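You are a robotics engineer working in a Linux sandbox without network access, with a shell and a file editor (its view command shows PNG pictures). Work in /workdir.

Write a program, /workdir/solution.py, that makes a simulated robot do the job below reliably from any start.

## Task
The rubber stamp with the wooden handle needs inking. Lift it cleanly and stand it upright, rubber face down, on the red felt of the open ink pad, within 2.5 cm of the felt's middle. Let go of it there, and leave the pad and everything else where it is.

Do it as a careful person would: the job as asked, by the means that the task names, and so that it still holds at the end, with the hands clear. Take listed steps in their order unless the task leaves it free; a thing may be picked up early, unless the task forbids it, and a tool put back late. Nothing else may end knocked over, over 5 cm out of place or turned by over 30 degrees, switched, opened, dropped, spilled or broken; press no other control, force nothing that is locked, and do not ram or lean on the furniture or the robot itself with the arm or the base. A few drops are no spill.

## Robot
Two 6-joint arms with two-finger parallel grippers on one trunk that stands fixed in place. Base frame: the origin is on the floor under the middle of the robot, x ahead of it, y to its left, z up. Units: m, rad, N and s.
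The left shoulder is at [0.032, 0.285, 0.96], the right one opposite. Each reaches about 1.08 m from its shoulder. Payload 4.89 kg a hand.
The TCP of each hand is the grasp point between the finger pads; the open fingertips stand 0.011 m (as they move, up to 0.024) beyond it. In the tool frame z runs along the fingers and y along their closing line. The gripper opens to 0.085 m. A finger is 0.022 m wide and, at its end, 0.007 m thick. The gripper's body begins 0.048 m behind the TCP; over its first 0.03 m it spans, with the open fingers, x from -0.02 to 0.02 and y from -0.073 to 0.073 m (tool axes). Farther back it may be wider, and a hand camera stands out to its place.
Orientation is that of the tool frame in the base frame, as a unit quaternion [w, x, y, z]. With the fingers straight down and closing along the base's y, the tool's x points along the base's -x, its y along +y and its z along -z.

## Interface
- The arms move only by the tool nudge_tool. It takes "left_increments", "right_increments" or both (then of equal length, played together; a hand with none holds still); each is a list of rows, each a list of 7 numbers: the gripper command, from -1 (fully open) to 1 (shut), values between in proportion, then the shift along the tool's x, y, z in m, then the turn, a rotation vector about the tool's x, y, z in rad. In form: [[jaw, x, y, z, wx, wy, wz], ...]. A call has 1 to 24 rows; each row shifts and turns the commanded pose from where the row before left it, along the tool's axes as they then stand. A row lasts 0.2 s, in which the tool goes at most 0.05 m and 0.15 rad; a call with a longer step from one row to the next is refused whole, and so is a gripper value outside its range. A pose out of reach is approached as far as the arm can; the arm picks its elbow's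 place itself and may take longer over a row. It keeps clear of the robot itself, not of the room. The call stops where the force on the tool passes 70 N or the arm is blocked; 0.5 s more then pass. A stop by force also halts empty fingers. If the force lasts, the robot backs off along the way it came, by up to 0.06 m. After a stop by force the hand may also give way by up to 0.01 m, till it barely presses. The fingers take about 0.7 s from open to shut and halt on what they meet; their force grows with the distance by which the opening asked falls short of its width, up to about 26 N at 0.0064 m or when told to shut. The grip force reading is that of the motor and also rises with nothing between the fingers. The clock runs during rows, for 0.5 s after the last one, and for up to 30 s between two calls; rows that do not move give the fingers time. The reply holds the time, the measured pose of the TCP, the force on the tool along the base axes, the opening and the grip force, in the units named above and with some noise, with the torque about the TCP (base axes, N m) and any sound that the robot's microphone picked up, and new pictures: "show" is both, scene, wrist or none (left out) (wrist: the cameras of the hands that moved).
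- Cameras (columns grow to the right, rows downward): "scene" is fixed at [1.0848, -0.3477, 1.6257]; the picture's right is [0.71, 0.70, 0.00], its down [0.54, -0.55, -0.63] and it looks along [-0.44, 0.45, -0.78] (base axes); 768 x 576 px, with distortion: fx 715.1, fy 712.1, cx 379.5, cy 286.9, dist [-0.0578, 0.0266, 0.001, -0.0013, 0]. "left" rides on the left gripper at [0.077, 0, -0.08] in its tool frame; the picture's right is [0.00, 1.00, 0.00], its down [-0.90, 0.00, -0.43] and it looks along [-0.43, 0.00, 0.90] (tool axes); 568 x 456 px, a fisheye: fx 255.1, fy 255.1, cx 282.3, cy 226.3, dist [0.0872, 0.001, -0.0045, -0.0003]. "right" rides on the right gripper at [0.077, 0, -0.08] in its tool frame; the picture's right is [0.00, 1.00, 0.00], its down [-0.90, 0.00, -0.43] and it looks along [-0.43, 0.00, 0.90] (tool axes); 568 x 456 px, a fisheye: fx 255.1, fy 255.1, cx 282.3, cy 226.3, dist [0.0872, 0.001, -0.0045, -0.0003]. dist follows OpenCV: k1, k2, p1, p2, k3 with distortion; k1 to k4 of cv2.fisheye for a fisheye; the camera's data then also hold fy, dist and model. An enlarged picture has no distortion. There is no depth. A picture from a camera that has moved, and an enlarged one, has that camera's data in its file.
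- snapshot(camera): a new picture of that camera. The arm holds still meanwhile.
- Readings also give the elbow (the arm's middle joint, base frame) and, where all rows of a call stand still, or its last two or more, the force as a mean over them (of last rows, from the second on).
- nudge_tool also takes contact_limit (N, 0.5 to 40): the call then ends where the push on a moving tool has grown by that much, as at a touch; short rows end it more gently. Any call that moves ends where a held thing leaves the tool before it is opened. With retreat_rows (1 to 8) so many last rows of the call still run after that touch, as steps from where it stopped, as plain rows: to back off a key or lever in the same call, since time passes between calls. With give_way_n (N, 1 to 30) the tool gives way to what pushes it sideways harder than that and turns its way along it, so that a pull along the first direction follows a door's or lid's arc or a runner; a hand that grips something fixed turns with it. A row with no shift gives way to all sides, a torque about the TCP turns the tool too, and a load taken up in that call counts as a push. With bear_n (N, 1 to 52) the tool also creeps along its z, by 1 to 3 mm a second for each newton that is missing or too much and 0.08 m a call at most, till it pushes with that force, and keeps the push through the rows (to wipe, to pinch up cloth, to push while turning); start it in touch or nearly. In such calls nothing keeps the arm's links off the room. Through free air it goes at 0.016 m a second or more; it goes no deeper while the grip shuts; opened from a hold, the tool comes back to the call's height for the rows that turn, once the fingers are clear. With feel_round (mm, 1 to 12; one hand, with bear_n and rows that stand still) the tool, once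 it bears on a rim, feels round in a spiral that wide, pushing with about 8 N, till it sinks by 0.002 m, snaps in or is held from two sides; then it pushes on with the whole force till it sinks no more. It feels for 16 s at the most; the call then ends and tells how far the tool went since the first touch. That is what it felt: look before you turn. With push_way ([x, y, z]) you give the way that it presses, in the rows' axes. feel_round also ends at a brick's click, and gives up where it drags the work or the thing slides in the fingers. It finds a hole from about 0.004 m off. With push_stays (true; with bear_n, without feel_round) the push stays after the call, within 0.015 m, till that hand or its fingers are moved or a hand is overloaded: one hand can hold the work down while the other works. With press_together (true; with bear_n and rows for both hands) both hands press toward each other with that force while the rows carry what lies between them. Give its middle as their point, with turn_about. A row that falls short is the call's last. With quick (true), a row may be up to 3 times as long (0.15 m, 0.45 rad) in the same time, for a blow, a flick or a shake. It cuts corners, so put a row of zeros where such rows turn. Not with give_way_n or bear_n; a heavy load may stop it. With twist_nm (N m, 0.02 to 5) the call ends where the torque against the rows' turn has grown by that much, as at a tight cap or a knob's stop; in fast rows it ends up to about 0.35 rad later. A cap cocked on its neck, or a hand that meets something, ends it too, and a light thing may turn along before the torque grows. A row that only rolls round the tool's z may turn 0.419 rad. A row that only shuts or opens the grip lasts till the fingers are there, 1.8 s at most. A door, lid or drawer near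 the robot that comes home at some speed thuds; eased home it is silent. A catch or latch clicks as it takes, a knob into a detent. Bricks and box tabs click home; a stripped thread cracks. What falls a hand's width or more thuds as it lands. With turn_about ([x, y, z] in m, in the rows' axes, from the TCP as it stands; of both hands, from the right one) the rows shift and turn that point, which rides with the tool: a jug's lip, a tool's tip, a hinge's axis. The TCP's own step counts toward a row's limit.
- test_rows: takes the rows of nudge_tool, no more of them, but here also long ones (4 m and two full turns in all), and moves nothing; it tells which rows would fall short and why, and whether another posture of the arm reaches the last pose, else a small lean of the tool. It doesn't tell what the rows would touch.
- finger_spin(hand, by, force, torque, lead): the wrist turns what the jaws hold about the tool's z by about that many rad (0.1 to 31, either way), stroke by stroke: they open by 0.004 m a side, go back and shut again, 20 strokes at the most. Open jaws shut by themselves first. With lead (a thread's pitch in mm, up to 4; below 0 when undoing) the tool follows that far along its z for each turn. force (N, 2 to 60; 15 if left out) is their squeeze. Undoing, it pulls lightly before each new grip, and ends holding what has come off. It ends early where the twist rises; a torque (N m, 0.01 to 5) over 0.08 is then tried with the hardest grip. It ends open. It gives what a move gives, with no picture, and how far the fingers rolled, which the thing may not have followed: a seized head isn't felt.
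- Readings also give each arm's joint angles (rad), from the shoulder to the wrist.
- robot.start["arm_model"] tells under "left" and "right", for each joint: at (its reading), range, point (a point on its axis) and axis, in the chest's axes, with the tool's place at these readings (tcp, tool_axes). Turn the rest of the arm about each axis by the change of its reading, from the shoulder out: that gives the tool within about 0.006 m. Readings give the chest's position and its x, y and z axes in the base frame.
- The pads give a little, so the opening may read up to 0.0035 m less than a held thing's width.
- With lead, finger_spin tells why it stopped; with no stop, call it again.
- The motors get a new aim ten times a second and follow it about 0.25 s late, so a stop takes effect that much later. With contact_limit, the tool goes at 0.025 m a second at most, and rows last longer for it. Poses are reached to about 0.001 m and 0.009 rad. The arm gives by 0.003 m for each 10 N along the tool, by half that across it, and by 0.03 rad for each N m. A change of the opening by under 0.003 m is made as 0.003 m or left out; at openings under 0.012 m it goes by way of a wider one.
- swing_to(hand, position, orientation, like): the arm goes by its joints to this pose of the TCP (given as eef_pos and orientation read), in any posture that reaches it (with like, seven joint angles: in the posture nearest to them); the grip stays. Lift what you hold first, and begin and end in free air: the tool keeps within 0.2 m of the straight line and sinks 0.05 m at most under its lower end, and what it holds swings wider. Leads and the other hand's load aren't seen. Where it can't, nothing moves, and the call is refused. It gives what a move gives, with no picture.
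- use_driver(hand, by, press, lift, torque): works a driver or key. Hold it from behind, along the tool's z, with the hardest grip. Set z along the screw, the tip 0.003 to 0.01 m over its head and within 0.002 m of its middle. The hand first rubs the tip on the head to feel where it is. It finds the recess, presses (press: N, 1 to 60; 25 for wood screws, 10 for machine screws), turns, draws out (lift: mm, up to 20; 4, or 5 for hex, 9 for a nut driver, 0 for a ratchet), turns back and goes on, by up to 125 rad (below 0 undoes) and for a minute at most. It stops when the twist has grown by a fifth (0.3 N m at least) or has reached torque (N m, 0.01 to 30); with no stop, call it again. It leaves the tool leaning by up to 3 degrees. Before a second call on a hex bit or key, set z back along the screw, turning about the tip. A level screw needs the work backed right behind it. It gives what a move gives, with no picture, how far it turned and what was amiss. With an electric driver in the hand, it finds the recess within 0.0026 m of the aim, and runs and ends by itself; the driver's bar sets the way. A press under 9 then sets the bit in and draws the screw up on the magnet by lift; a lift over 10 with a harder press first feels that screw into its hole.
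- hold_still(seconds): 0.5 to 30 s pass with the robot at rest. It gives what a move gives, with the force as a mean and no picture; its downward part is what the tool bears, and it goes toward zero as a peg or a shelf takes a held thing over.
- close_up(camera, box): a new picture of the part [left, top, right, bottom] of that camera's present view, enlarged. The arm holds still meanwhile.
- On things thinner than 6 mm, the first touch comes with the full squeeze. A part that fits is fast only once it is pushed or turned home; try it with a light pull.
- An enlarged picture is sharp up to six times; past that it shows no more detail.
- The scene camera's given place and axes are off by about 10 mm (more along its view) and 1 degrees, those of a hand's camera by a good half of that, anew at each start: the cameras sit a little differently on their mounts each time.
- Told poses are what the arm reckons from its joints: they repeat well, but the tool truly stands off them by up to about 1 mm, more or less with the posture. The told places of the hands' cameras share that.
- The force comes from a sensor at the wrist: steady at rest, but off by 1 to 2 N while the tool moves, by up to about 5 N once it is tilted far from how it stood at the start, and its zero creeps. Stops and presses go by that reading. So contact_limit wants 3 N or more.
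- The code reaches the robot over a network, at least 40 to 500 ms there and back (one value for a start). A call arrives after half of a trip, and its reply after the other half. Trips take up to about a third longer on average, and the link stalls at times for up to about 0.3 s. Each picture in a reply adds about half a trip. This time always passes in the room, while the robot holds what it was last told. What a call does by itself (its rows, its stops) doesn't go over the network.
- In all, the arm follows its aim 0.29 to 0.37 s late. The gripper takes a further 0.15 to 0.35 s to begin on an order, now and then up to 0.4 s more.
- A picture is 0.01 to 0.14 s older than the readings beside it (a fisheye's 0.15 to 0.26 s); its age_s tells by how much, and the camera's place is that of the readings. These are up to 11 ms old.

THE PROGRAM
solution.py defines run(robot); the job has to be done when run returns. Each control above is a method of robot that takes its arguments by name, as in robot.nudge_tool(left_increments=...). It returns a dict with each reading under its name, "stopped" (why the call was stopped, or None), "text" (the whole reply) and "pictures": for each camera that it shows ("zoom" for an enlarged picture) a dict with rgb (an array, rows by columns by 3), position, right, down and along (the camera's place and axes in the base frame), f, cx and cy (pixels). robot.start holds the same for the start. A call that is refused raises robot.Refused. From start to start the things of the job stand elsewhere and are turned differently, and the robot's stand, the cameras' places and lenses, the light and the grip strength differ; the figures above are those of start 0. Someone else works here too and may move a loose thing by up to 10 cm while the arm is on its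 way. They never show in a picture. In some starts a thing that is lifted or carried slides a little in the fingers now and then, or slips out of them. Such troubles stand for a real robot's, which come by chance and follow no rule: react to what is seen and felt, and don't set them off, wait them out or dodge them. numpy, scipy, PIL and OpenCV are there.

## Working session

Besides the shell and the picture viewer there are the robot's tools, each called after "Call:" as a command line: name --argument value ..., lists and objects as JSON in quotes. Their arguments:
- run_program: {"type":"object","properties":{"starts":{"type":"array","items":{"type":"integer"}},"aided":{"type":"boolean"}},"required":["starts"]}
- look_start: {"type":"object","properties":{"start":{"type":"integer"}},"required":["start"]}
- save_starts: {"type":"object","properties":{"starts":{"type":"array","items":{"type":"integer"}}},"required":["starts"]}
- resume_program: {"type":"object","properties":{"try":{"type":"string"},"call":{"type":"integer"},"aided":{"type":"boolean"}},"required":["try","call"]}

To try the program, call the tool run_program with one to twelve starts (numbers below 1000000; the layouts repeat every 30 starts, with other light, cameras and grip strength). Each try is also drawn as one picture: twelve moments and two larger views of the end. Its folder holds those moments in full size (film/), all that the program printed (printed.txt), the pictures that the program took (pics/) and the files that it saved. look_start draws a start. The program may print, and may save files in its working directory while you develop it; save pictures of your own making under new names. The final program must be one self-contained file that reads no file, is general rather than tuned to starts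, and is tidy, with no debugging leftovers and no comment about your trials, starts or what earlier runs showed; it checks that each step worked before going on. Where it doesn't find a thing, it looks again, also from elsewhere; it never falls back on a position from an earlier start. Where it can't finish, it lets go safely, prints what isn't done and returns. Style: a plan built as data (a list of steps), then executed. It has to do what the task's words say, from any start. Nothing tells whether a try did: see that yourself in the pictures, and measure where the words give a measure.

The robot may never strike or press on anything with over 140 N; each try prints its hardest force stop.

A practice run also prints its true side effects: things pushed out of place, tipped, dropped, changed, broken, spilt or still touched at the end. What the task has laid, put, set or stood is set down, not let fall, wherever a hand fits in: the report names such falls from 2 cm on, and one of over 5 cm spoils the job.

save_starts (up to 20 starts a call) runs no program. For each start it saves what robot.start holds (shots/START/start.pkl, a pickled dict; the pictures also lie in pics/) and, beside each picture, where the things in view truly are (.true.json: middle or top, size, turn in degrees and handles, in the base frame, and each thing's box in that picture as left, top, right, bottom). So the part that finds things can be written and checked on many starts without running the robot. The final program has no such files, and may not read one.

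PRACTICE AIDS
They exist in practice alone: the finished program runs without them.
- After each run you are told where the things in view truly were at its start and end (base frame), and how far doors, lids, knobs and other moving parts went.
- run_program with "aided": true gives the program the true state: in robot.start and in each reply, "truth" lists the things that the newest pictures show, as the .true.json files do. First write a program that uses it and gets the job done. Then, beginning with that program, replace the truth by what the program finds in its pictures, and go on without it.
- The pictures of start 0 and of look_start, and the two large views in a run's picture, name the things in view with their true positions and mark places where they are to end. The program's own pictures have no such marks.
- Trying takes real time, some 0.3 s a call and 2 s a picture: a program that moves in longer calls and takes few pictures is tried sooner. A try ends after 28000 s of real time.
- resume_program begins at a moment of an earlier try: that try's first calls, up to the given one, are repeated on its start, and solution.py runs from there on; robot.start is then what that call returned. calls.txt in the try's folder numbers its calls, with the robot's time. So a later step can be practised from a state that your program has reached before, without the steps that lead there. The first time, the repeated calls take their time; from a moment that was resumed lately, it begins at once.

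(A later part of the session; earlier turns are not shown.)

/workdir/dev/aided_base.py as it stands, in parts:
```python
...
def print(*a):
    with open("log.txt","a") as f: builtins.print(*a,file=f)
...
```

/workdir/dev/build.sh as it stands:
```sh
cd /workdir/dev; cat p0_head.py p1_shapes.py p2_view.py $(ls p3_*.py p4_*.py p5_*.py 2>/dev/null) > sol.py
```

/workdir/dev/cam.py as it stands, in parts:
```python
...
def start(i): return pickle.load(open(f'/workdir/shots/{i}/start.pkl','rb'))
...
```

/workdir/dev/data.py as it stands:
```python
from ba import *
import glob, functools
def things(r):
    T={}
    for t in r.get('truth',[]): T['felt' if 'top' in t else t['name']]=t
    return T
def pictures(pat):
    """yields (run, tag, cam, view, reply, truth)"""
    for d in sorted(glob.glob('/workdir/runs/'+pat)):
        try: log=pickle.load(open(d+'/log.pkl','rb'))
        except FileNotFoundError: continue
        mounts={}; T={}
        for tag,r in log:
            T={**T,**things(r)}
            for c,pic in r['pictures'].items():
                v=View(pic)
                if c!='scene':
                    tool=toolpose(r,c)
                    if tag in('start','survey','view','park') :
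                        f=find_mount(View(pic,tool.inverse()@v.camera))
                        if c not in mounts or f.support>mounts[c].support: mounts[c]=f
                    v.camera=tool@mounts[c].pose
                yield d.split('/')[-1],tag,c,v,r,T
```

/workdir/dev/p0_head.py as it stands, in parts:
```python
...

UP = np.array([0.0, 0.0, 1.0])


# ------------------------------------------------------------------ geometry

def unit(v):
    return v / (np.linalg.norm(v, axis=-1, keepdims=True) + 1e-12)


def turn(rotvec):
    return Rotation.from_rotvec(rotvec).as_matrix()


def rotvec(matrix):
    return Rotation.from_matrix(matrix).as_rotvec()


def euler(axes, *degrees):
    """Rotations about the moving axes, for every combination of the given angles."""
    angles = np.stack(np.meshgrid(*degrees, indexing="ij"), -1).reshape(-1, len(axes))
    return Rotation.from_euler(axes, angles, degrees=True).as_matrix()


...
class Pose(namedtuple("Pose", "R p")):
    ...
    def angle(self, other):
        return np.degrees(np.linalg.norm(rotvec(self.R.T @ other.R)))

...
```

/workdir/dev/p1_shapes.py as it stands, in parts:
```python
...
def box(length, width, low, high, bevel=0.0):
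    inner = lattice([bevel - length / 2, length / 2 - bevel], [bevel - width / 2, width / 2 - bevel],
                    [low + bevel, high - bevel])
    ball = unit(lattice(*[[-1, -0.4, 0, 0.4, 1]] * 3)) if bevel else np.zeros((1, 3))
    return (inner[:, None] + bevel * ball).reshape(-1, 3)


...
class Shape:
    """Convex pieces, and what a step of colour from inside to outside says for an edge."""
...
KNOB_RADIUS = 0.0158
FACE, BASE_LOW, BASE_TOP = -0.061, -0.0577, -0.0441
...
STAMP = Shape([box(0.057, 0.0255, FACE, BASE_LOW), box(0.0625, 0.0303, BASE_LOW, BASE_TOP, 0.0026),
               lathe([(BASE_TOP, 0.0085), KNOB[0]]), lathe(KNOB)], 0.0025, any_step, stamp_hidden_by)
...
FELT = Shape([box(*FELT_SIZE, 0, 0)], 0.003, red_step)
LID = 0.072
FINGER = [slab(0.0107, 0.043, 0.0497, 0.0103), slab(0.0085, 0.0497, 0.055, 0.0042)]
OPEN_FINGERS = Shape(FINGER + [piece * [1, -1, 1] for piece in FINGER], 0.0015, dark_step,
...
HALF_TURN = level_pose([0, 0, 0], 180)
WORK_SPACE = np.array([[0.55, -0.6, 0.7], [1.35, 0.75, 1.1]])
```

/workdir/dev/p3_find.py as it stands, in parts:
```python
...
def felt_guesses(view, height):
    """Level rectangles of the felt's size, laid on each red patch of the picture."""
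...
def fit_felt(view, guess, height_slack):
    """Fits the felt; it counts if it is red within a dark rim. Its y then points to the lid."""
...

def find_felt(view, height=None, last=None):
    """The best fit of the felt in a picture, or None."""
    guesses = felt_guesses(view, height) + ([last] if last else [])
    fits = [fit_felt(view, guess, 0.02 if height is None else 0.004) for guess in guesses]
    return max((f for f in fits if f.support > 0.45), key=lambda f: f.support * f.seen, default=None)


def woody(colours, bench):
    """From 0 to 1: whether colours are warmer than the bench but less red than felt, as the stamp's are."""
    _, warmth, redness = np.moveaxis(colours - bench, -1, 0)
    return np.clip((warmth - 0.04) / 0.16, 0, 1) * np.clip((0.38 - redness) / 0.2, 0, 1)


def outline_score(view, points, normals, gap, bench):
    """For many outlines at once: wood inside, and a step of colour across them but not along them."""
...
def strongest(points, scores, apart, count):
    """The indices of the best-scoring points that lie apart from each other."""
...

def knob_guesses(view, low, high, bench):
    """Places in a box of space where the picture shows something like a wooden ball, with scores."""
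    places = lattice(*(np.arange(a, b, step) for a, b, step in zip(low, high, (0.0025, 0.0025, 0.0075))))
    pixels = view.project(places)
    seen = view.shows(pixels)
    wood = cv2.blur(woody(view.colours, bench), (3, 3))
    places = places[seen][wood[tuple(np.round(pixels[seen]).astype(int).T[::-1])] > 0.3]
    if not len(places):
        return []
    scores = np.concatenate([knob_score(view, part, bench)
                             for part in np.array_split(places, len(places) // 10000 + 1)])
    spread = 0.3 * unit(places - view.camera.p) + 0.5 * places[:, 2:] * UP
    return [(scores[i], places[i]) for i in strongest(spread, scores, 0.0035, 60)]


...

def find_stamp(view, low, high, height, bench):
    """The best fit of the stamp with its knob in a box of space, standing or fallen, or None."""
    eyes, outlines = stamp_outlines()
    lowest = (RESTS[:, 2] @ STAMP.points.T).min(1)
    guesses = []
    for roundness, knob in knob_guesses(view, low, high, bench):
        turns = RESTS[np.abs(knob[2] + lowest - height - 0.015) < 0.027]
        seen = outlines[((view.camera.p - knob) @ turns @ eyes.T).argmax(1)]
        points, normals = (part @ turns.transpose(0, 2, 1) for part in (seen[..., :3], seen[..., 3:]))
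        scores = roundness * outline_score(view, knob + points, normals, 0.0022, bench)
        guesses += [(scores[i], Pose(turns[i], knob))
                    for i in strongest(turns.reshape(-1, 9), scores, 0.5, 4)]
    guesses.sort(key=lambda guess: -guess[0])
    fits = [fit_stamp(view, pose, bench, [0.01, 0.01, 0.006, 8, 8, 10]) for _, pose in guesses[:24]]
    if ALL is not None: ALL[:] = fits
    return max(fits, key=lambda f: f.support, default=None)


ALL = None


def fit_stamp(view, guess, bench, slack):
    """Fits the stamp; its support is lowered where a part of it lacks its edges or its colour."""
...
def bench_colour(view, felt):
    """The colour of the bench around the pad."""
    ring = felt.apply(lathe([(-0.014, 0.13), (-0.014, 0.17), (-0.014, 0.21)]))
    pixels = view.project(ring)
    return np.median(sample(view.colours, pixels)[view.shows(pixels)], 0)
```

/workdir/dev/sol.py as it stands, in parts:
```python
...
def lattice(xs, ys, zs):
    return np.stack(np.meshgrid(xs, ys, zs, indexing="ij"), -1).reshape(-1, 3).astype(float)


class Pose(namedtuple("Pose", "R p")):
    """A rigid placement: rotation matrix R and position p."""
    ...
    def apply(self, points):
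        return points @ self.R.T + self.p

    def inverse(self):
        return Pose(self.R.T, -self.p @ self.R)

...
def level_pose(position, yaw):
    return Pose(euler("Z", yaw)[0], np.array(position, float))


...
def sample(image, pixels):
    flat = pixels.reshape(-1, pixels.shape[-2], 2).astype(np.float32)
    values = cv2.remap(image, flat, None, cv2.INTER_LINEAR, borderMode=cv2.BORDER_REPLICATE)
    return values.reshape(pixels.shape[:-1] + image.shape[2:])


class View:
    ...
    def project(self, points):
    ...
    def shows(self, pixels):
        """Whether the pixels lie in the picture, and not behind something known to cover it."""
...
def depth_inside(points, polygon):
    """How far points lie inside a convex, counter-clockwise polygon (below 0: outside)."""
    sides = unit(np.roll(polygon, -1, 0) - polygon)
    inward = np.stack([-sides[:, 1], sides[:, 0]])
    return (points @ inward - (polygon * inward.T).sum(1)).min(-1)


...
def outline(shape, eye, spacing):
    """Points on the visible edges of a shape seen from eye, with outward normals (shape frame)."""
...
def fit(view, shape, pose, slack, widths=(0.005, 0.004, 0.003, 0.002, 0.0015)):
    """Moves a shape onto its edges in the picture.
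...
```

View /workdir/dev/a.png

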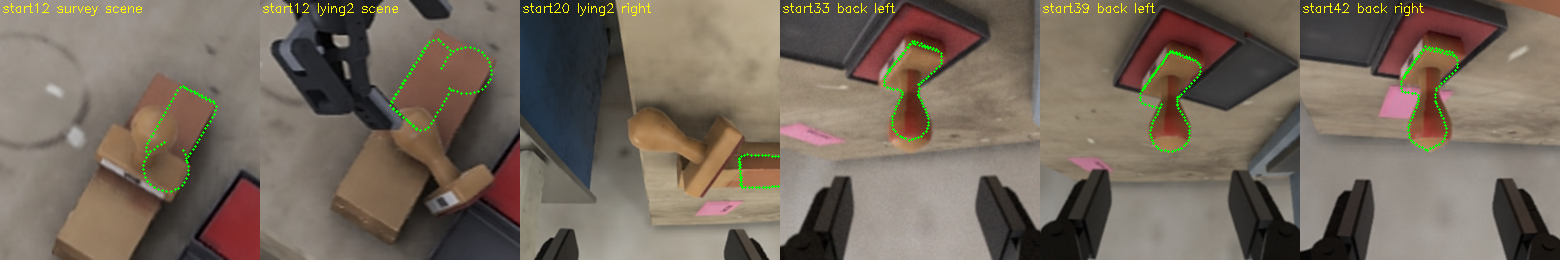

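```bash
cd /workdir/dev; export OMP_NUM_THREADS=1 OPENBLAS_NUM_THREADS=1
python3 - <<'E'
s=open('p1_shapes.py').read()
s=s.replace("LID = 0.072\n","""FELT_HEIGHT, LID = 0.014, 0.072
PAD = box(0.11, 0.144, -FELT_HEIGHT, 0.002) + [0, LID / 2, 0]
BLOCK = Shape([box(0.16, 0.05, 0, 0.03)], 0.004, any_step)
""")
open('p1_shapes.py','w').write(s)
s=open('p3_find.py').read()
s=s.replace("(-0.014, 0.13), (-0.014, 0.17), (-0.014, 0.21)","(-FELT_HEIGHT, radius) for radius in (0.13, 0.17, 0.21)")
s+='''def find_block(view, under, bench):
    """The best fit of the wooden block around a point of the bench."""
    guesses = []
    for yaw in range(0, 180, 8):
        pose = level_pose(under, yaw)
        points, normals, _ = outline(BLOCK, pose.inverse().apply(view.camera.p), BLOCK.spacing)
        places = pose.apply(lattice(np.arange(-0.06, 0.061, 0.006), np.arange(-0.028, 0.029, 0.004), [0]))
        scores = outline_score(view, places[:, None] + points @ pose.R.T, normals @ pose.R.T, 0.004, bench)
        guesses.append((scores.max(), Pose(pose.R, places[scores.argmax()])))
    guesses.sort(key=lambda guess: -guess[0])
    return max((fit(view, BLOCK, pose, [0.01, 0.01, 0.004, 0, 0, 5]) for _, pose in guesses[:4]),
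               key=lambda f: f.support)


CELL = 0.01
GRID = np.stack(np.meshgrid(*(np.arange(a, b, CELL) for a, b in WORK_SPACE.T[:2]), indexing="ij"), -1)


def find_bare(views, felt):
    """The cells of the grid at which some view shows bare bench, or the pad."""
    cells = np.dstack([GRID, np.full(GRID.shape[:2], felt.p[2] - FELT_HEIGHT)])
    bare = depth_inside(GRID, cv2.convexHull(felt.apply(PAD)[:, :2].astype(np.float32))[:, 0]) > -0.02
    for view in views:
        pixels = view.project(cells)
        colours = cv2.medianBlur(sample(view.colours, pixels), 3) - bench_colour(view, felt)
        bare |= np.all(np.abs(colours) < [0.35, 0.1, 0.035], -1) & view.shows(pixels)
    return bare


def find_tall(bare):
    """The cells under tall things: these hide a broad strip of the bench, far to the back."""
    hidden = ~bare & (np.cumsum(bare, 0) > 5)
    _, parts = cv2.connectedComponents(cv2.morphologyEx(hidden.astype(np.uint8), cv2.MORPH_OPEN, np.ones((7, 7))))
    return (parts > 0) & np.isin(parts, parts[-15])


'''
open('p3_find.py','w').write(s)
E
sh build.sh; cat > t.py <<'E'
from data import *
import collections
runs=collections.defaultdict(dict)
for run,tag,c,v,r,T in pictures('006_*'):
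    runs[run][tag,c if tag=='survey' else 'h']=(v,r,T); runs[run]['T']=T
    if tag=='stampview': runs[run]['T0']=T
ims=[]
for run,d in runs.items():
    T=d['T0']; felt=level_pose(T['felt']['top'],T['felt']['yaw']); K=np.array(T['rubber stamp']['handles'][0])
    vs=[d['survey',c][0] for c in('left','right')]
    bare=find_bare(vs,felt); tall=find_tall(bare)
    cells=np.dstack([GRID,np.full(GRID.shape[:2],.85)]); im=sample(d['survey','left'][1]['pictures']['left']['rgb'],vs[0].project(cells))[...,::-1].copy()
    m=im.copy(); m[~bare]=(0,0,0); m[tall]=(0,0,255); ims.append(cv2.resize(np.hstack([im[::-1,::-1],m[::-1,::-1]]),None,fx=2,fy=2,interpolation=0))
    out=[]
    for v in vs+[d['stampview','h'][0]]:
        f=find_block(v,np.r_[K[:2]+[.008,-.005],.85],bench_colour(v,felt)); out.append('%s %5.1f %.2f'%(np.round((f.pose.p-[*K[:2],.85])*1000),f.pose.yaw%180,f.support))
    print(run,' | '.join(out))
cv2.imwrite('a.png',np.vstack([np.hstack(ims[i:i+3]) for i in range(0,12,3)]))
E
time python3 t.py
```

```text
006_start0 [ 6. -5. -6.]  90.2 0.80 | [ 1.  1. -6.]  89.4 0.81 | [-1. -1. -2.]  90.2 0.77
006_start11 [-0. -1. -5.]  90.1 0.84 | [ 4.  2. -5.]  89.9 0.79 | [-1. -1. -2.]  90.1 0.81
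006_start12 [-0. -4. -3.]  90.2 0.76 | [ 3. -0.  0.]  89.6 0.82 | [ 1. -1. -0.]  90.2 0.80
006_start15 [ 2. -6. -6.]  89.9 0.77 | [ 3.  1. -5.]  90.0 0.76 | [-1.  1. -1.]  89.9 0.73
006_start2 [ 3. -4. -5.]  89.8 0.77 | [ 0. -1. -3.]  89.7 0.83 | [-0.  0. -1.]  90.0 0.79
006_start20 [ 5. -2. -6.]  90.1 0.75 | [ 3.  0. -4.]  90.0 0.81 | [-0. -0. -2.]  90.1 0.84
006_start21 [ 2. -4. -6.]  90.0 0.82 | [ 3. -0. -5.]  89.9 0.80 | [-1. -0. -2.]  89.9 0.76
006_start24 [ 1. -6. -5.]  90.3 0.76 | [ 2.  1. -4.]  89.8 0.89 | [-1.  0.  0.]  90.0 0.81
006_start28 [ 3. -5. -8.]  89.8 0.78 | [ 1.  0. -5.]  89.8 0.79 | [-1. -0. -2.]  90.0 0.74
006_start3 [ 5. -4. -5.]  89.6 0.85 | [ 2.  1. -3.]  90.2 0.85 | [-0. -1. -1.]  90.2 0.81
006_start7 [ 8. -6. -4.]  89.7 0.80 | [ 4.  1. -4.]  89.7 0.83 | [ 1. -1.  0.]  89.9 0.80
006_start9 [ 5. -5. -5.]  90.2 0.73 | [ 2.  2. -2.]  89.6 0.76 | [ 1. -1. -2.]  89.7 0.80
real	0m10.296s
user	0m9.517s
sys	0m0.854s
```

View /workdir/dev/a.png

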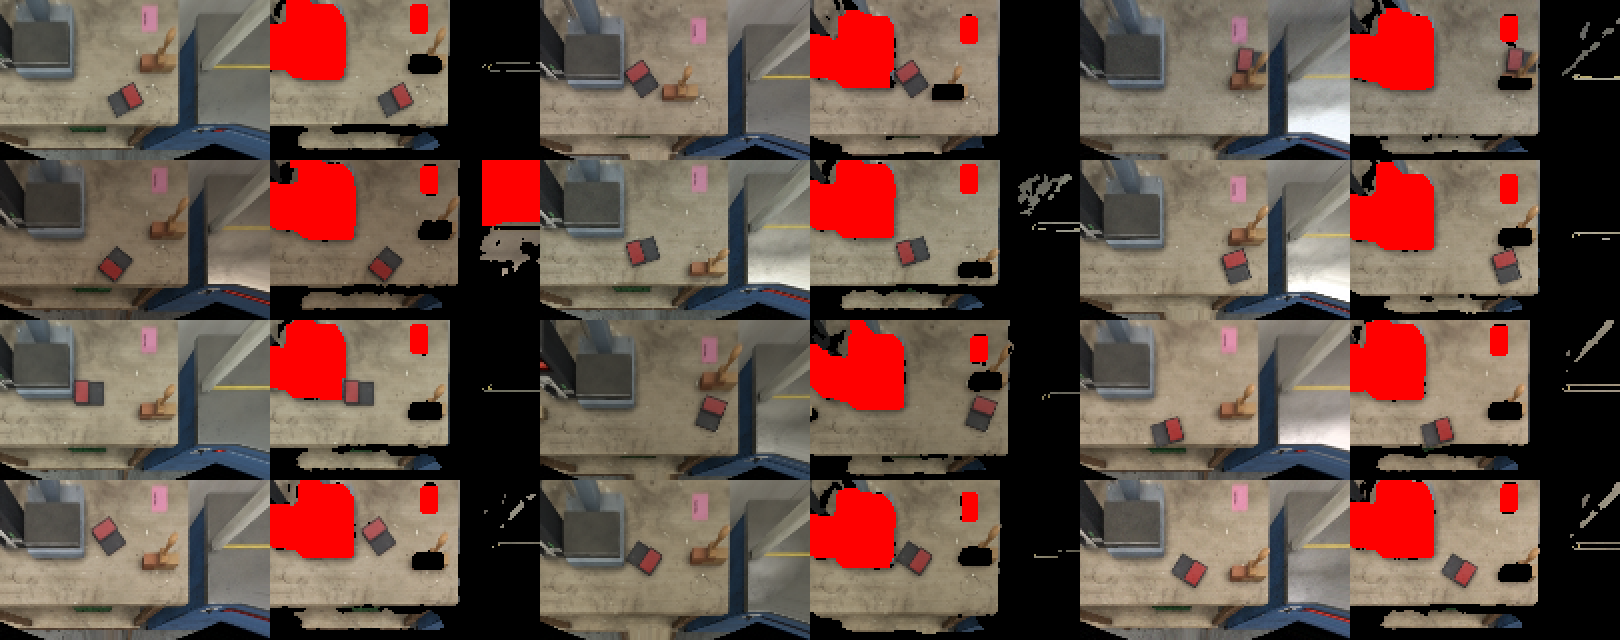

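```bash
cd /workdir/dev; export OMP_NUM_THREADS=1 OPENBLAS_NUM_THREADS=1
python3 - <<'E'
s=open('p3_find.py').read()
a=s.index('def find_bare'); 
s=s[:a]+'''def patches(mask):
    """Numbers the connected patches of a mask from 1 on, and gives each cell its patch's size."""
    _, numbers = cv2.connectedComponents(mask.astype(np.uint8), connectivity=4)
    return numbers, np.bincount(numbers.ravel())[numbers] * (numbers > 0)


def find_bare(views, felt):
    """The cells of the grid at which some view shows bare bench, or the pad."""
    cells = np.dstack([GRID, np.full(GRID.shape[:2], felt.p[2] - FELT_HEIGHT)])
    bare = depth_inside(GRID, cv2.convexHull(felt.apply(PAD)[:, :2].astype(np.float32))[:, 0]) > -0.02
    for view in views:
        pixels = view.project(cells)
        colours = cv2.medianBlur(sample(view.colours, pixels), 3) - bench_colour(view, felt)
        bare |= np.all(np.abs(colours) < [0.35, 0.1, 0.035], -1) & view.shows(pixels)
    _, sizes = patches(bare)
    return sizes == sizes.max()


def find_tall(bare):
    """The cells under tall things: these hide a broad strip of the bench, far to the back."""
    hidden = ~bare & (np.cumsum(bare, 0) > 5)
    numbers, sizes = patches(cv2.morphologyEx(hidden.astype(np.uint8), cv2.MORPH_OPEN, np.ones((7, 7))))
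    return (sizes > 250) & np.isin(numbers, numbers[-15])


'''
s=s.replace('''def find_stamp(view, low, high, height, bench):
    """The best fit of the stamp with its knob in a box of space, standing or fallen, or None."""''','''def find_stamps(view, height, bench):
    """Fits of the stamp, standing or fallen, anywhere on a bench of this height and colour."""''')
s=s.replace("in knob_guesses(view, low, high, bench):\n        turns","in knob_guesses(view, height, bench):\n        turns")
s=s.replace('''    fits = [fit_stamp(view, pose, bench, [0.01, 0.01, 0.006, 8, 8, 10]) for _, pose in guesses[:24]]
    if ALL is not None: ALL[:] = fits
    return max(fits, key=lambda f: f.support, default=None)


ALL = None
''','''    return [fit_stamp(view, pose, bench, [0.01, 0.01, 0.006, 8, 8, 10]) for _, pose in guesses[:24]]
''')
s=s.replace('''def knob_guesses(view, low, high, bench):
    """Places in a box of space where the picture shows something like a wooden ball, with scores."""
    places = lattice(*(np.arange(a, b, step) for a, b, step in zip(low, high, (0.0025, 0.0025, 0.0075))))
''','''def knob_guesses(view, height, bench):
    """Places over the bench where the picture shows something like a wooden ball, with their scores."""
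    places = lattice(*(np.arange(a, b, 0.0025) for a, b in WORK_SPACE.T[:2]),
                     height + np.arange(0.009, 0.1, 0.0075))
''')
s=s.replace('''def find_felt(view, height=None, last=None):
    """The best fit of the felt in a picture, or None."""
    guesses = felt_guesses(view, height) + ([last] if last else [])
    fits = [fit_felt(view, guess, 0.02 if height is None else 0.004) for guess in guesses]
    return max((f for f in fits if f.support > 0.45), key=lambda f: f.support * f.seen, default=None)
''','''def find_felt(view, last=None, height_slack=0.02):
    """The best fit of the felt in a picture, or None. If it was seen before, it is about as high."""
    guesses = felt_guesses(view, last.p[2]) + [last] if last else felt_guesses(view, None)
    fits = [fit_felt(view, guess, height_slack) for guess in guesses]
    return max((f for f in fits if f.support > 0.45), key=lambda f: f.support * f.seen, default=None)
''')
s=s.replace("def woody(","""def best_fit(fits, least):
    return max((f for f in fits if f.support > least), key=lambda f: f.support, default=None)


def woody(""")
open('p3_find.py','w').write(s)
s=open('p1_shapes.py').read()
s=s.replace("[[0.55, -0.6, 0.7], [1.35, 0.75, 1.1]]","[[0.6, -0.45, 0.7], [1.33, 0.7, 1.1]]")
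open('p1_shapes.py','w').write(s)
E
cat > p4_plan.py <<'E'
# ------------------------------------------------------------------ the arm and the room it needs

HANDS = {"left": 1, "right": -1}
FULL_WIDTH, GRIP_WIDTH, KNOB_WIDTH = 0.085, 0.056, 0.03
Posture = namedtuple("Posture", "spare roll fold balls")


def posture(hand, R, p):
    """For tool poses: the reach to spare, the last joint's angle, how near the wrist is to
    folding flat (1 is flat), and balls (x, y, z, radius) around the wrist's joints."""
    side, along = HANDS[hand], R[..., 2]
    shoulder, wrist = np.array([0.06, 0.42 * side, 0.96]), p - 0.242 * along
    x, y, _ = (wrist - shoulder).T
    bearing = np.arctan2(y, x) + side * np.arcsin(np.minimum(0.134 / np.hypot(x, y), 1))
    normal = np.stack([-np.sin(bearing), np.cos(bearing), 0 * bearing], -1)
    link = unit(np.cross(along, normal))
    forearm = wrist - 0.1 * link + 0.134 * side * normal
    centres = np.stack([p - 0.14 * along, wrist, wrist - 0.115 * link, forearm], 1)
    return Posture(0.817 - np.linalg.norm(forearm - shoulder, axis=-1),
                   np.arctan2((link * R[..., 1]).sum(-1), -(link * R[..., 0]).sum(-1)),
                   np.abs((along * normal).sum(-1)), np.dstack([centres, np.full(centres.shape[:2], 0.055)]))


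def hand_parts(width):
    """Corners of the hand's parts at this opening, in the tool's frame."""
    tip, inner = 0.024 - 0.013 * (width / FULL_WIDTH) ** 2, width / 2
    finger = np.vstack([lattice([-0.01, 0.01], [inner, inner + 0.007], [tip - 0.001]),
                        lattice([-0.011, 0.011], [inner, inner + 0.013], [tip - 0.012, tip - 0.037])])
    knuckle = lattice([-0.02, 0.02], [0.3 * width, inner + 0.031], [tip - 0.05, -0.075])
    body = lattice([-0.058, 0.038], [-0.035, 0.035], [-0.075, -0.118])
    camera = lattice([0.066, 0.096], [-0.016, 0.016], [-0.079, -0.108])
    return [finger, finger * [1, -1, 1], knuckle, knuckle * [1, -1, 1], body, camera]


def balls(points, radius=0.0):
    return np.c_[points, np.full(len(points), radius)]


STAMP_BASE = lattice(np.linspace(-0.03, 0.03, 5), [-0.014, 0, 0.014], [FACE, BASE_TOP])
GRIPPING_HAND = balls(np.vstack(hand_parts(GRIP_WIDTH) + hand_parts(KNOB_WIDTH)[:2]))
OPEN_HAND = balls(np.vstack(hand_parts(FULL_WIDTH) + hand_parts(0)[:2]))


def placed(R, p, body):
    """The balls of a body that rides on the tool, for many tool poses."""
    centres = body[:, :3] @ R.transpose(0, 2, 1) + p[:, None]
    return np.dstack([centres, np.broadcast_to(body[:, 3], centres.shape[:2])])


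def distance_inside(mask):
    return CELL * cv2.distanceTransform(np.pad(mask, 1).astype(np.uint8), cv2.DIST_L2, 5)[1:-1, 1:-1]


class Bench:
    """What is known of the bench: its height, the pad, the block, bare places and tall things."""

    STAMP_TOP = 0.11

    def __init__(self, views, felt):
        self.felt, self.block = felt, None
        bare = find_bare(views, felt)
        tall = find_tall(bare)
        self.free = distance_inside(bare)
        self.tall = distance_inside(tall) - np.where(tall, 0, distance_inside(~tall) if tall.any() else 1)

    @property
    def height(self):
        return self.felt.p[2] - FELT_HEIGHT

    def intrusion(self, body):
        """How far balls reach in over the place of a tall thing."""
        cells = np.clip(np.round((body[..., :2] - GRID[0, 0]) / CELL), 0, np.array(GRID.shape[:2]) - 1)
        return self.tall[cells[..., 0].astype(int), cells[..., 1].astype(int)] + body[..., 3]

    def floor(self, body, margin):
        """The height of what lies under balls, or within a margin around them."""
        floor = self.height + 0.05 * (self.intrusion(body) + margin > 0.03)
        reach = body[..., 3:] + margin
        for pose, corners in [(self.felt, PAD)] + [(self.block, BLOCK.points)] * bool(self.block):
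            low, high = corners.min(0), corners.max(0)
            local = pose.inverse().apply(body[..., :3])[..., :2]
            over = np.all((local > low[:2] - reach) & (local < high[:2] + reach), -1)
            floor = np.where(over, np.maximum(floor, self.height + high[2] - low[2]), floor)
        return floor

    def room(self, body, margin):
        return (body[..., 2] - body[..., 3] - self.floor(body, margin)).min(-1)

    def can_bear(self, stamp):
        """Whether the stamp could be at rest like this, not afloat and not sunk in."""
        points = balls(stamp.apply(STAMP.points))
        on_a_block = stamp.tilt < 10 and abs(points[:, 2].min() - self.height - 0.03) < 0.012
        return on_a_block or self.room(points, -0.008) > -0.012 and self.room(points, 0.008) < 0.012

    def effort(self, hand, R, p, body=GRIPPING_HAND):
        """The cost of each tool pose; it is infinite where the arm can't stand so."""
        arm = posture(hand, R, p)
        spare = np.minimum(arm.spare, posture(hand, R, p + 0.025 * UP).spare)
        able = (spare > 0.004) & (np.abs(arm.roll) < 2.95) & (arm.fold < 0.9) & (R[:, 2, 2] < -0.2)
        R, p = R[able], p[able]
        parts = np.hstack([arm.balls[able], placed(R, p, body), placed(R, p - 0.03 * R[..., 2], body[::2])])
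        room, intrusion = self.room(parts, 0.004), self.intrusion(parts).max(-1)
        tilt = np.degrees(np.arccos(np.minimum(-R[:, 2, 2], 1)))
        strains = [np.maximum(0.05 - spare[able], 0) / 0.012, np.maximum(0.025 - room, 0) / 0.007,
                   np.maximum(intrusion + 0.03, 0) / 0.02, arm.roll[able] / 1.2, arm.fold[able] / 0.5,
                   (tilt - 43) / 12]
        cost = np.full(len(able), np.inf)
        cost[able] = np.where((room > 0.002) & (intrusion < 0.06), np.square(strains).sum(0), np.inf)
        return cost

    def spots(self):
        """Free places for the stamp, well apart and no nearer to the edge than the things lie."""
        cells = np.dstack([GRID, np.full(GRID.shape[:2], self.height)]).reshape(-1, 3)
        nearest = min(thing.p[0] for thing in (self.felt, self.block) if thing)
        cells = cells[(self.free.ravel() > 0.08) & (cells[:, 0] > nearest - 0.01)]
        cells = cells[self.floor(balls(cells), 0.075) <= self.height]
        return cells[strongest(cells, -cells[:, 0] - 0.4 * np.abs(cells[:, 1]), 0.07, 10)]


# ------------------------------------------------------------------ choosing what to do

Grips = namedtuple("Grips", "hand cost R p")
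Transfer = namedtuple("Transfer", "cost hand grip rest final")
TOOL_TURNS = euler("ZYZ", np.arange(-100, 101, 5), 180 - np.arange(0, 71, 5), [0, 180])
PAUSES = np.vstack([euler("ZYZ", np.arange(0, 360, 20), tilt, rolls)
                    for tilt, rolls in ((0, 0), (89, [90, 270]), (107, [0, 180]))])


def grips(bench, hand, stamp):
    """The ways in which a hand can take the knob, as tool poses in the stamp's frame.

    The fingers close level. A shallow grip keeps their tips off the bench under a fallen stamp.
    """
    R = np.vstack([TOOL_TURNS] * 2)
    shallow = np.repeat([False, True], len(TOOL_TURNS))
    p = stamp.p + np.where(shallow[:, None], 0.005 * UP - 0.008 * R[..., 2], -0.001 * UP)
    skew = np.abs(R[..., 1] @ stamp.R[:, 2])
    x, _, z = np.moveaxis((stamp.apply(STAMP_BASE) - p[:, None]) @ R, -1, 0)
    hand_width = np.interp(z, [-0.07, -0.06, -0.024, -0.02, 0.026, 0.028], [0.1, 0.023, 0.023, 0.015, 0.015, -1])
    able = (skew < 0.55) & np.all(np.abs(x) > hand_width, -1)
    R, p = R[able], p[able]
    cost = bench.effort(hand, R, p) + 8 * shallow[able] + (skew[able] / 0.12) ** 2
    able = np.isfinite(cost)
    return Grips(hand, cost[able], stamp.R.T @ R[able], stamp.inverse().apply(p[able]))


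def best_transfer(bench, ways, stamp, rest, extra, final):
    """The cheapest of these grips that can also put the stamp at rest."""
    best = Transfer(np.inf, None, None, rest, final)
    for hand, cost, R, p in ways:
        cost = cost + bench.effort(hand, rest.R @ R, rest.apply(p)) + extra + (stamp.angle(rest) / 90) ** 2
        if cost.min(initial=np.inf) < best.cost:
            best = Transfer(cost.min(), hand, Pose(R[cost.argmin()], p[cost.argmin()]), rest, final)
    return best


def cheapest(transfers):
    return min(transfers, key=lambda transfer: transfer.cost, default=Transfer(np.inf, *[None] * 4))


def onto_felt(bench, ways, stamp):
    """The best transfer to the felt's middle, with the stamp's base lying along the felt."""
    return cheapest(best_transfer(bench, ways, stamp, bench.felt @ level_pose(-FACE * UP, half + off),
                                  (off / 6) ** 2, True)
                    for half in (0, 180) for off in (0, -6, 6, -12, 12, -20, 20, -28, 28))


def onto_bench(bench, ways, stamp):
    """Transfers to a free spot on the bench, the cheapest first."""
    transfers = []
    for R in PAUSES:
        lowest, upright = (STAMP.points @ R[2]).min(), R[2, 2] > 0.9
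        middle = (R @ STAMP.middle) * [1, 1, 0]
        transfers += [best_transfer(bench, ways, stamp, Pose(R, spot - middle - lowest * UP),
                                    25 if upright else 40, False) for spot in bench.spots()]
    return sorted((t for t in transfers if np.isfinite(t.cost)), key=lambda t: t.cost)


def choose_transfer(bench, ways, stamp):
    """Straight onto the felt if that is easy enough, else to a spot from which it is easy."""
    best = onto_felt(bench, ways, stamp)
    if best.cost < 70:
        return best
    pauses = onto_bench(bench, ways, stamp)
    looks = np.array([np.r_[t.rest.R[:, 2], t.rest.R[:, 0] ** 2, 4 * t.rest.p] for t in pauses])
    for i in strongest(looks, -np.array([t.cost for t in pauses]), 0.45, 50):
        pause = pauses[i]
        if pause.cost < best.cost:
            onward = onto_felt(bench, [grips(bench, hand, pause.rest) for hand in HANDS], pause.rest)
            best = cheapest([best, pause._replace(cost=pause.cost + min(onward.cost, 300))])
    return best


def choose_view(bench, point, hand_at_work, seen_from):
    """A hand and a tool pose from which its camera looks down on the point, unlike earlier views."""
    options = []
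    for slant, distance in ((42, 0.23), (30, 0.21), (52, 0.27), (55, 0.36)):
        bearings = np.arange(-60, 61, 10)
        R = euler("ZY", bearings, 180 - slant + 6)
        eyes = point - distance * euler("ZY", bearings, 180 - slant)[..., 2]
        eyes[:, 2] = np.maximum(eyes[:, 2], bench.height + bench.STAMP_TOP + 0.055)
        p = eyes - R @ [0.077, 0, -0.08]
        extra = 60 * (distance - 0.21) + sum(40 * np.exp(-np.sum(((eyes - eye) / 0.09) ** 2, 1))
                                             for eye in seen_from)
        for hand in HANDS:
            cost = bench.effort(hand, R, p, OPEN_HAND) + extra + 15 * (hand != hand_at_work)
            options.append((cost.min(), hand, Pose(R[cost.argmin()], p[cost.argmin()])))
    cost, hand, pose = min(options, key=lambda option: option[0])
    if np.isinf(cost):
        raise Setback("no hand can look there")
    return hand, pose


def choose_path(bench, hand, start, end, held):
    """Tool poses from above start to above end. A held stamp passes low over what is on the
    bench, so that it can't fall far; an empty hand passes over the stamp wherever it is."""
    body = OPEN_HAND
    if held:
        body = np.vstack([GRIPPING_HAND, balls(held.apply(STAMP_BASE)), balls(held.p[None], KNOB_RADIUS)])
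    lowest = bench.height + (0.036 if held else bench.STAMP_TOP + 0.02)
    share = np.linspace(0, 1, 61)[:, None]
    options = []
    for spin in (0, 2 * np.pi, -2 * np.pi):
        R = start.R @ turn(share * rotvec(start.R.T @ end.R)) @ turn(share * spin * UP)
        for bow in (0, 0.04, 0.1, 0.2):
            p = start.p + share * (end.p - start.p) - bow * np.sin(np.pi * share) * [1, 0, 0]
            parts = np.hstack([posture(hand, R, p).balls, placed(R, p, body)])
            clear = np.maximum(bench.floor(parts, 0.02) + 0.014, lowest)
            need = np.maximum((clear + parts[..., 3] - parts[..., 2]).max(-1), 0)
            way = share * (start.distance(end) + 0.001 * start.angle(end) + 0.05 * abs(spin))
            p = p + (need - 0.5 * np.abs(way - way.T)).max(1)[:, None] * UP
            arm = posture(hand, R, p)
            faults = [-arm.spare.min() / 0.003, (np.abs(arm.roll).max() - 3.0) / 0.01,
                      (arm.fold.max() - 0.92) / 0.01, (bench.intrusion(parts).max() - 0.062) / 0.002]
            fault = np.maximum(faults, 0).sum() + 100 * (np.abs(np.diff(arm.roll)).max() > 1)
            options.append((fault + 5 * bow + abs(spin) / 4, fault, list(map(Pose, R, p))))
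    _, fault, path = min(options, key=lambda option: option[0])
    if fault > 8:
        raise Setback("there is no clear way for the arm")
    return path


E
python3 - <<'E'
s=open('p0_head.py').read()
s=s.replace('''UP = np.array([0.0, 0.0, 1.0])

''','''UP = np.array([0.0, 0.0, 1.0])


class Setback(Exception):
    """A step did not work out."""

''')
open('p0_head.py','w').write(s)
E
sh build.sh; cat > mkb.py <<'E'
from data import *
import collections
runs=collections.defaultdict(dict)
for run,tag,c,v,r,T in pictures('006_*'):
    runs[run][tag,c]=v
    if tag=='stampview': runs[run]['T0']=T
out={}
for run,d in runs.items():
    T=d['T0']; felt=level_pose(T['felt']['top'],T['felt']['yaw']); K=np.array(T['rubber stamp']['handles'][0])
    b=Bench([d['survey',c] for c in HANDS],felt); out[run]=(tuple(felt),K,b.free,b.tall)
pickle.dump(out,open('benches.pkl','wb'))
E
python3 mkb.py; cat > tb.py <<'E'
from ba import *
import time
def benches():
    for run,(felt,K,free,tall) in pickle.load(open('benches.pkl','rb')).items():
        b=Bench.__new__(Bench); b.felt=Pose(*felt); b.free=free; b.tall=tall; b.block=level_pose([*K[:2],.85],90); yield run,b,level_pose(K,0)
def desc(T): a=T.R[:,2]; return 'az%4.0f t%3.0f cam%s'%(np.degrees(np.arctan2(a[1],a[0])),np.degrees(np.arccos(-a[2])),'_' if T.R[2,0]<=0 else '^')
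if __name__=='__main__':
  for run,b,S in benches():
    t=time.time(); tr=choose_transfer(b,[grips(b,h,S) for h in HANDS],S); t=time.time()-t
    A,B=S@tr.grip,tr.rest@tr.grip; P=choose_path(b,tr.hand,A,B,tr.grip.inverse())
    print(run[-7:],'%.1f'%tr.cost,tr.hand,desc(A),'|',desc(B),tr.final,'off %.0f'%((tr.rest.yaw-b.felt.yaw+90)%180-90),'%.2fs'%t,np.round([1000*(p.p[2]-.911) for p in P[::10]]),len(b.spots()),[(h[0],desc(v)) for h,v in [choose_view(b,q,tr.hand,[]) for q in (b.felt.p,S.p)]])
E
python3 tb.py
```

```text
_start0 1.8 right az  25 t 45 cam_ | az  52 t 45 cam_ True off 0 0.15s [43. 43. 43. 43. 35. 35. 35.] 10 [('r', 'az  60 t 36 cam_'), ('r', 'az  20 t 46 cam_')]
start11 3.3 left az  50 t 40 cam_ | az  -4 t 40 cam_ True off 0 0.27s [43. 43. 43. 43. 35. 35. 35.] 10 [('l', 'az  10 t 36 cam_'), ('l', 'az -20 t 24 cam_')]
start12 2.0 right az  25 t 50 cam_ | az  19 t 50 cam_ True off -0 0.13s [43. 43. 43. 43. 43. 35. 35.] 10 [('r', 'az  10 t 46 cam_'), ('r', 'az  30 t 36 cam_')]
start15 2.5 right az  30 t 40 cam_ | az  81 t 40 cam_ True off 0 0.18s [43. 43. 43. 35. 35. 35. 35.] 10 [('r', 'az  50 t 24 cam_'), ('r', 'az  10 t 36 cam_')]
_start2 5.1 left az -80 t 40 cam_ | az -62 t 40 cam_ True off 0 0.53s [43. 43. 43. 35. 35. 35. 35.] 10 [('l', 'az   0 t 24 cam_'), ('l', 'az -60 t 24 cam_')]
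start20 4.2 left az -20 t 45 cam_ | az -92 t 45 cam_ True off 0 0.31s [43. 43. 43. 43. 43. 35. 35.] 10 [('l', 'az -50 t 24 cam_'), ('l', 'az -50 t 46 cam_')]
start21 5.1 left az  30 t 40 cam_ | az  30 t 40 cam_ True off 0 0.27s [43. 43. 36. 35. 35. 35. 35.] 10 [('l', 'az  20 t 36 cam_'), ('l', 'az -60 t 36 cam_')]
start24 4.9 right az -10 t 45 cam_ | az  54 t 45 cam_ True off -6 0.12s [43. 43. 43. 43. 41. 35. 35.] 10 [('r', 'az  10 t 24 cam_'), ('r', 'az  20 t 36 cam_')]
start28 4.3 right az  55 t 45 cam_ | az  70 t 45 cam_ True off 0 0.50s [43. 43. 43. 35. 35. 35. 35.] 10 [('r', 'az  60 t 36 cam_'), ('r', 'az  60 t 36 cam_')]
_start3 10.8 left az  20 t 50 cam_ | az -22 t 50 cam_ True off 12 0.10s [43. 43. 43. 35. 35. 35. 35.] 9 [('l', 'az   0 t 46 cam_'), ('l', 'az -30 t 36 cam_')]
_start7 2.2 left az -15 t 45 cam_ | az -49 t 45 cam_ True off 0 0.16s [43. 43. 43. 35. 35. 35. 35.] 10 [('l', 'az -40 t 36 cam_'), ('l', 'az -50 t 46 cam_')]
_start9 2.7 right az  65 t 40 cam_ | az  33 t 40 cam_ True off 0 0.39s [43. 43. 43. 40. 35. 35. 35.] 10 [('r', 'az  60 t 36 cam_'), ('r', 'az  20 t 24 cam_')]
```

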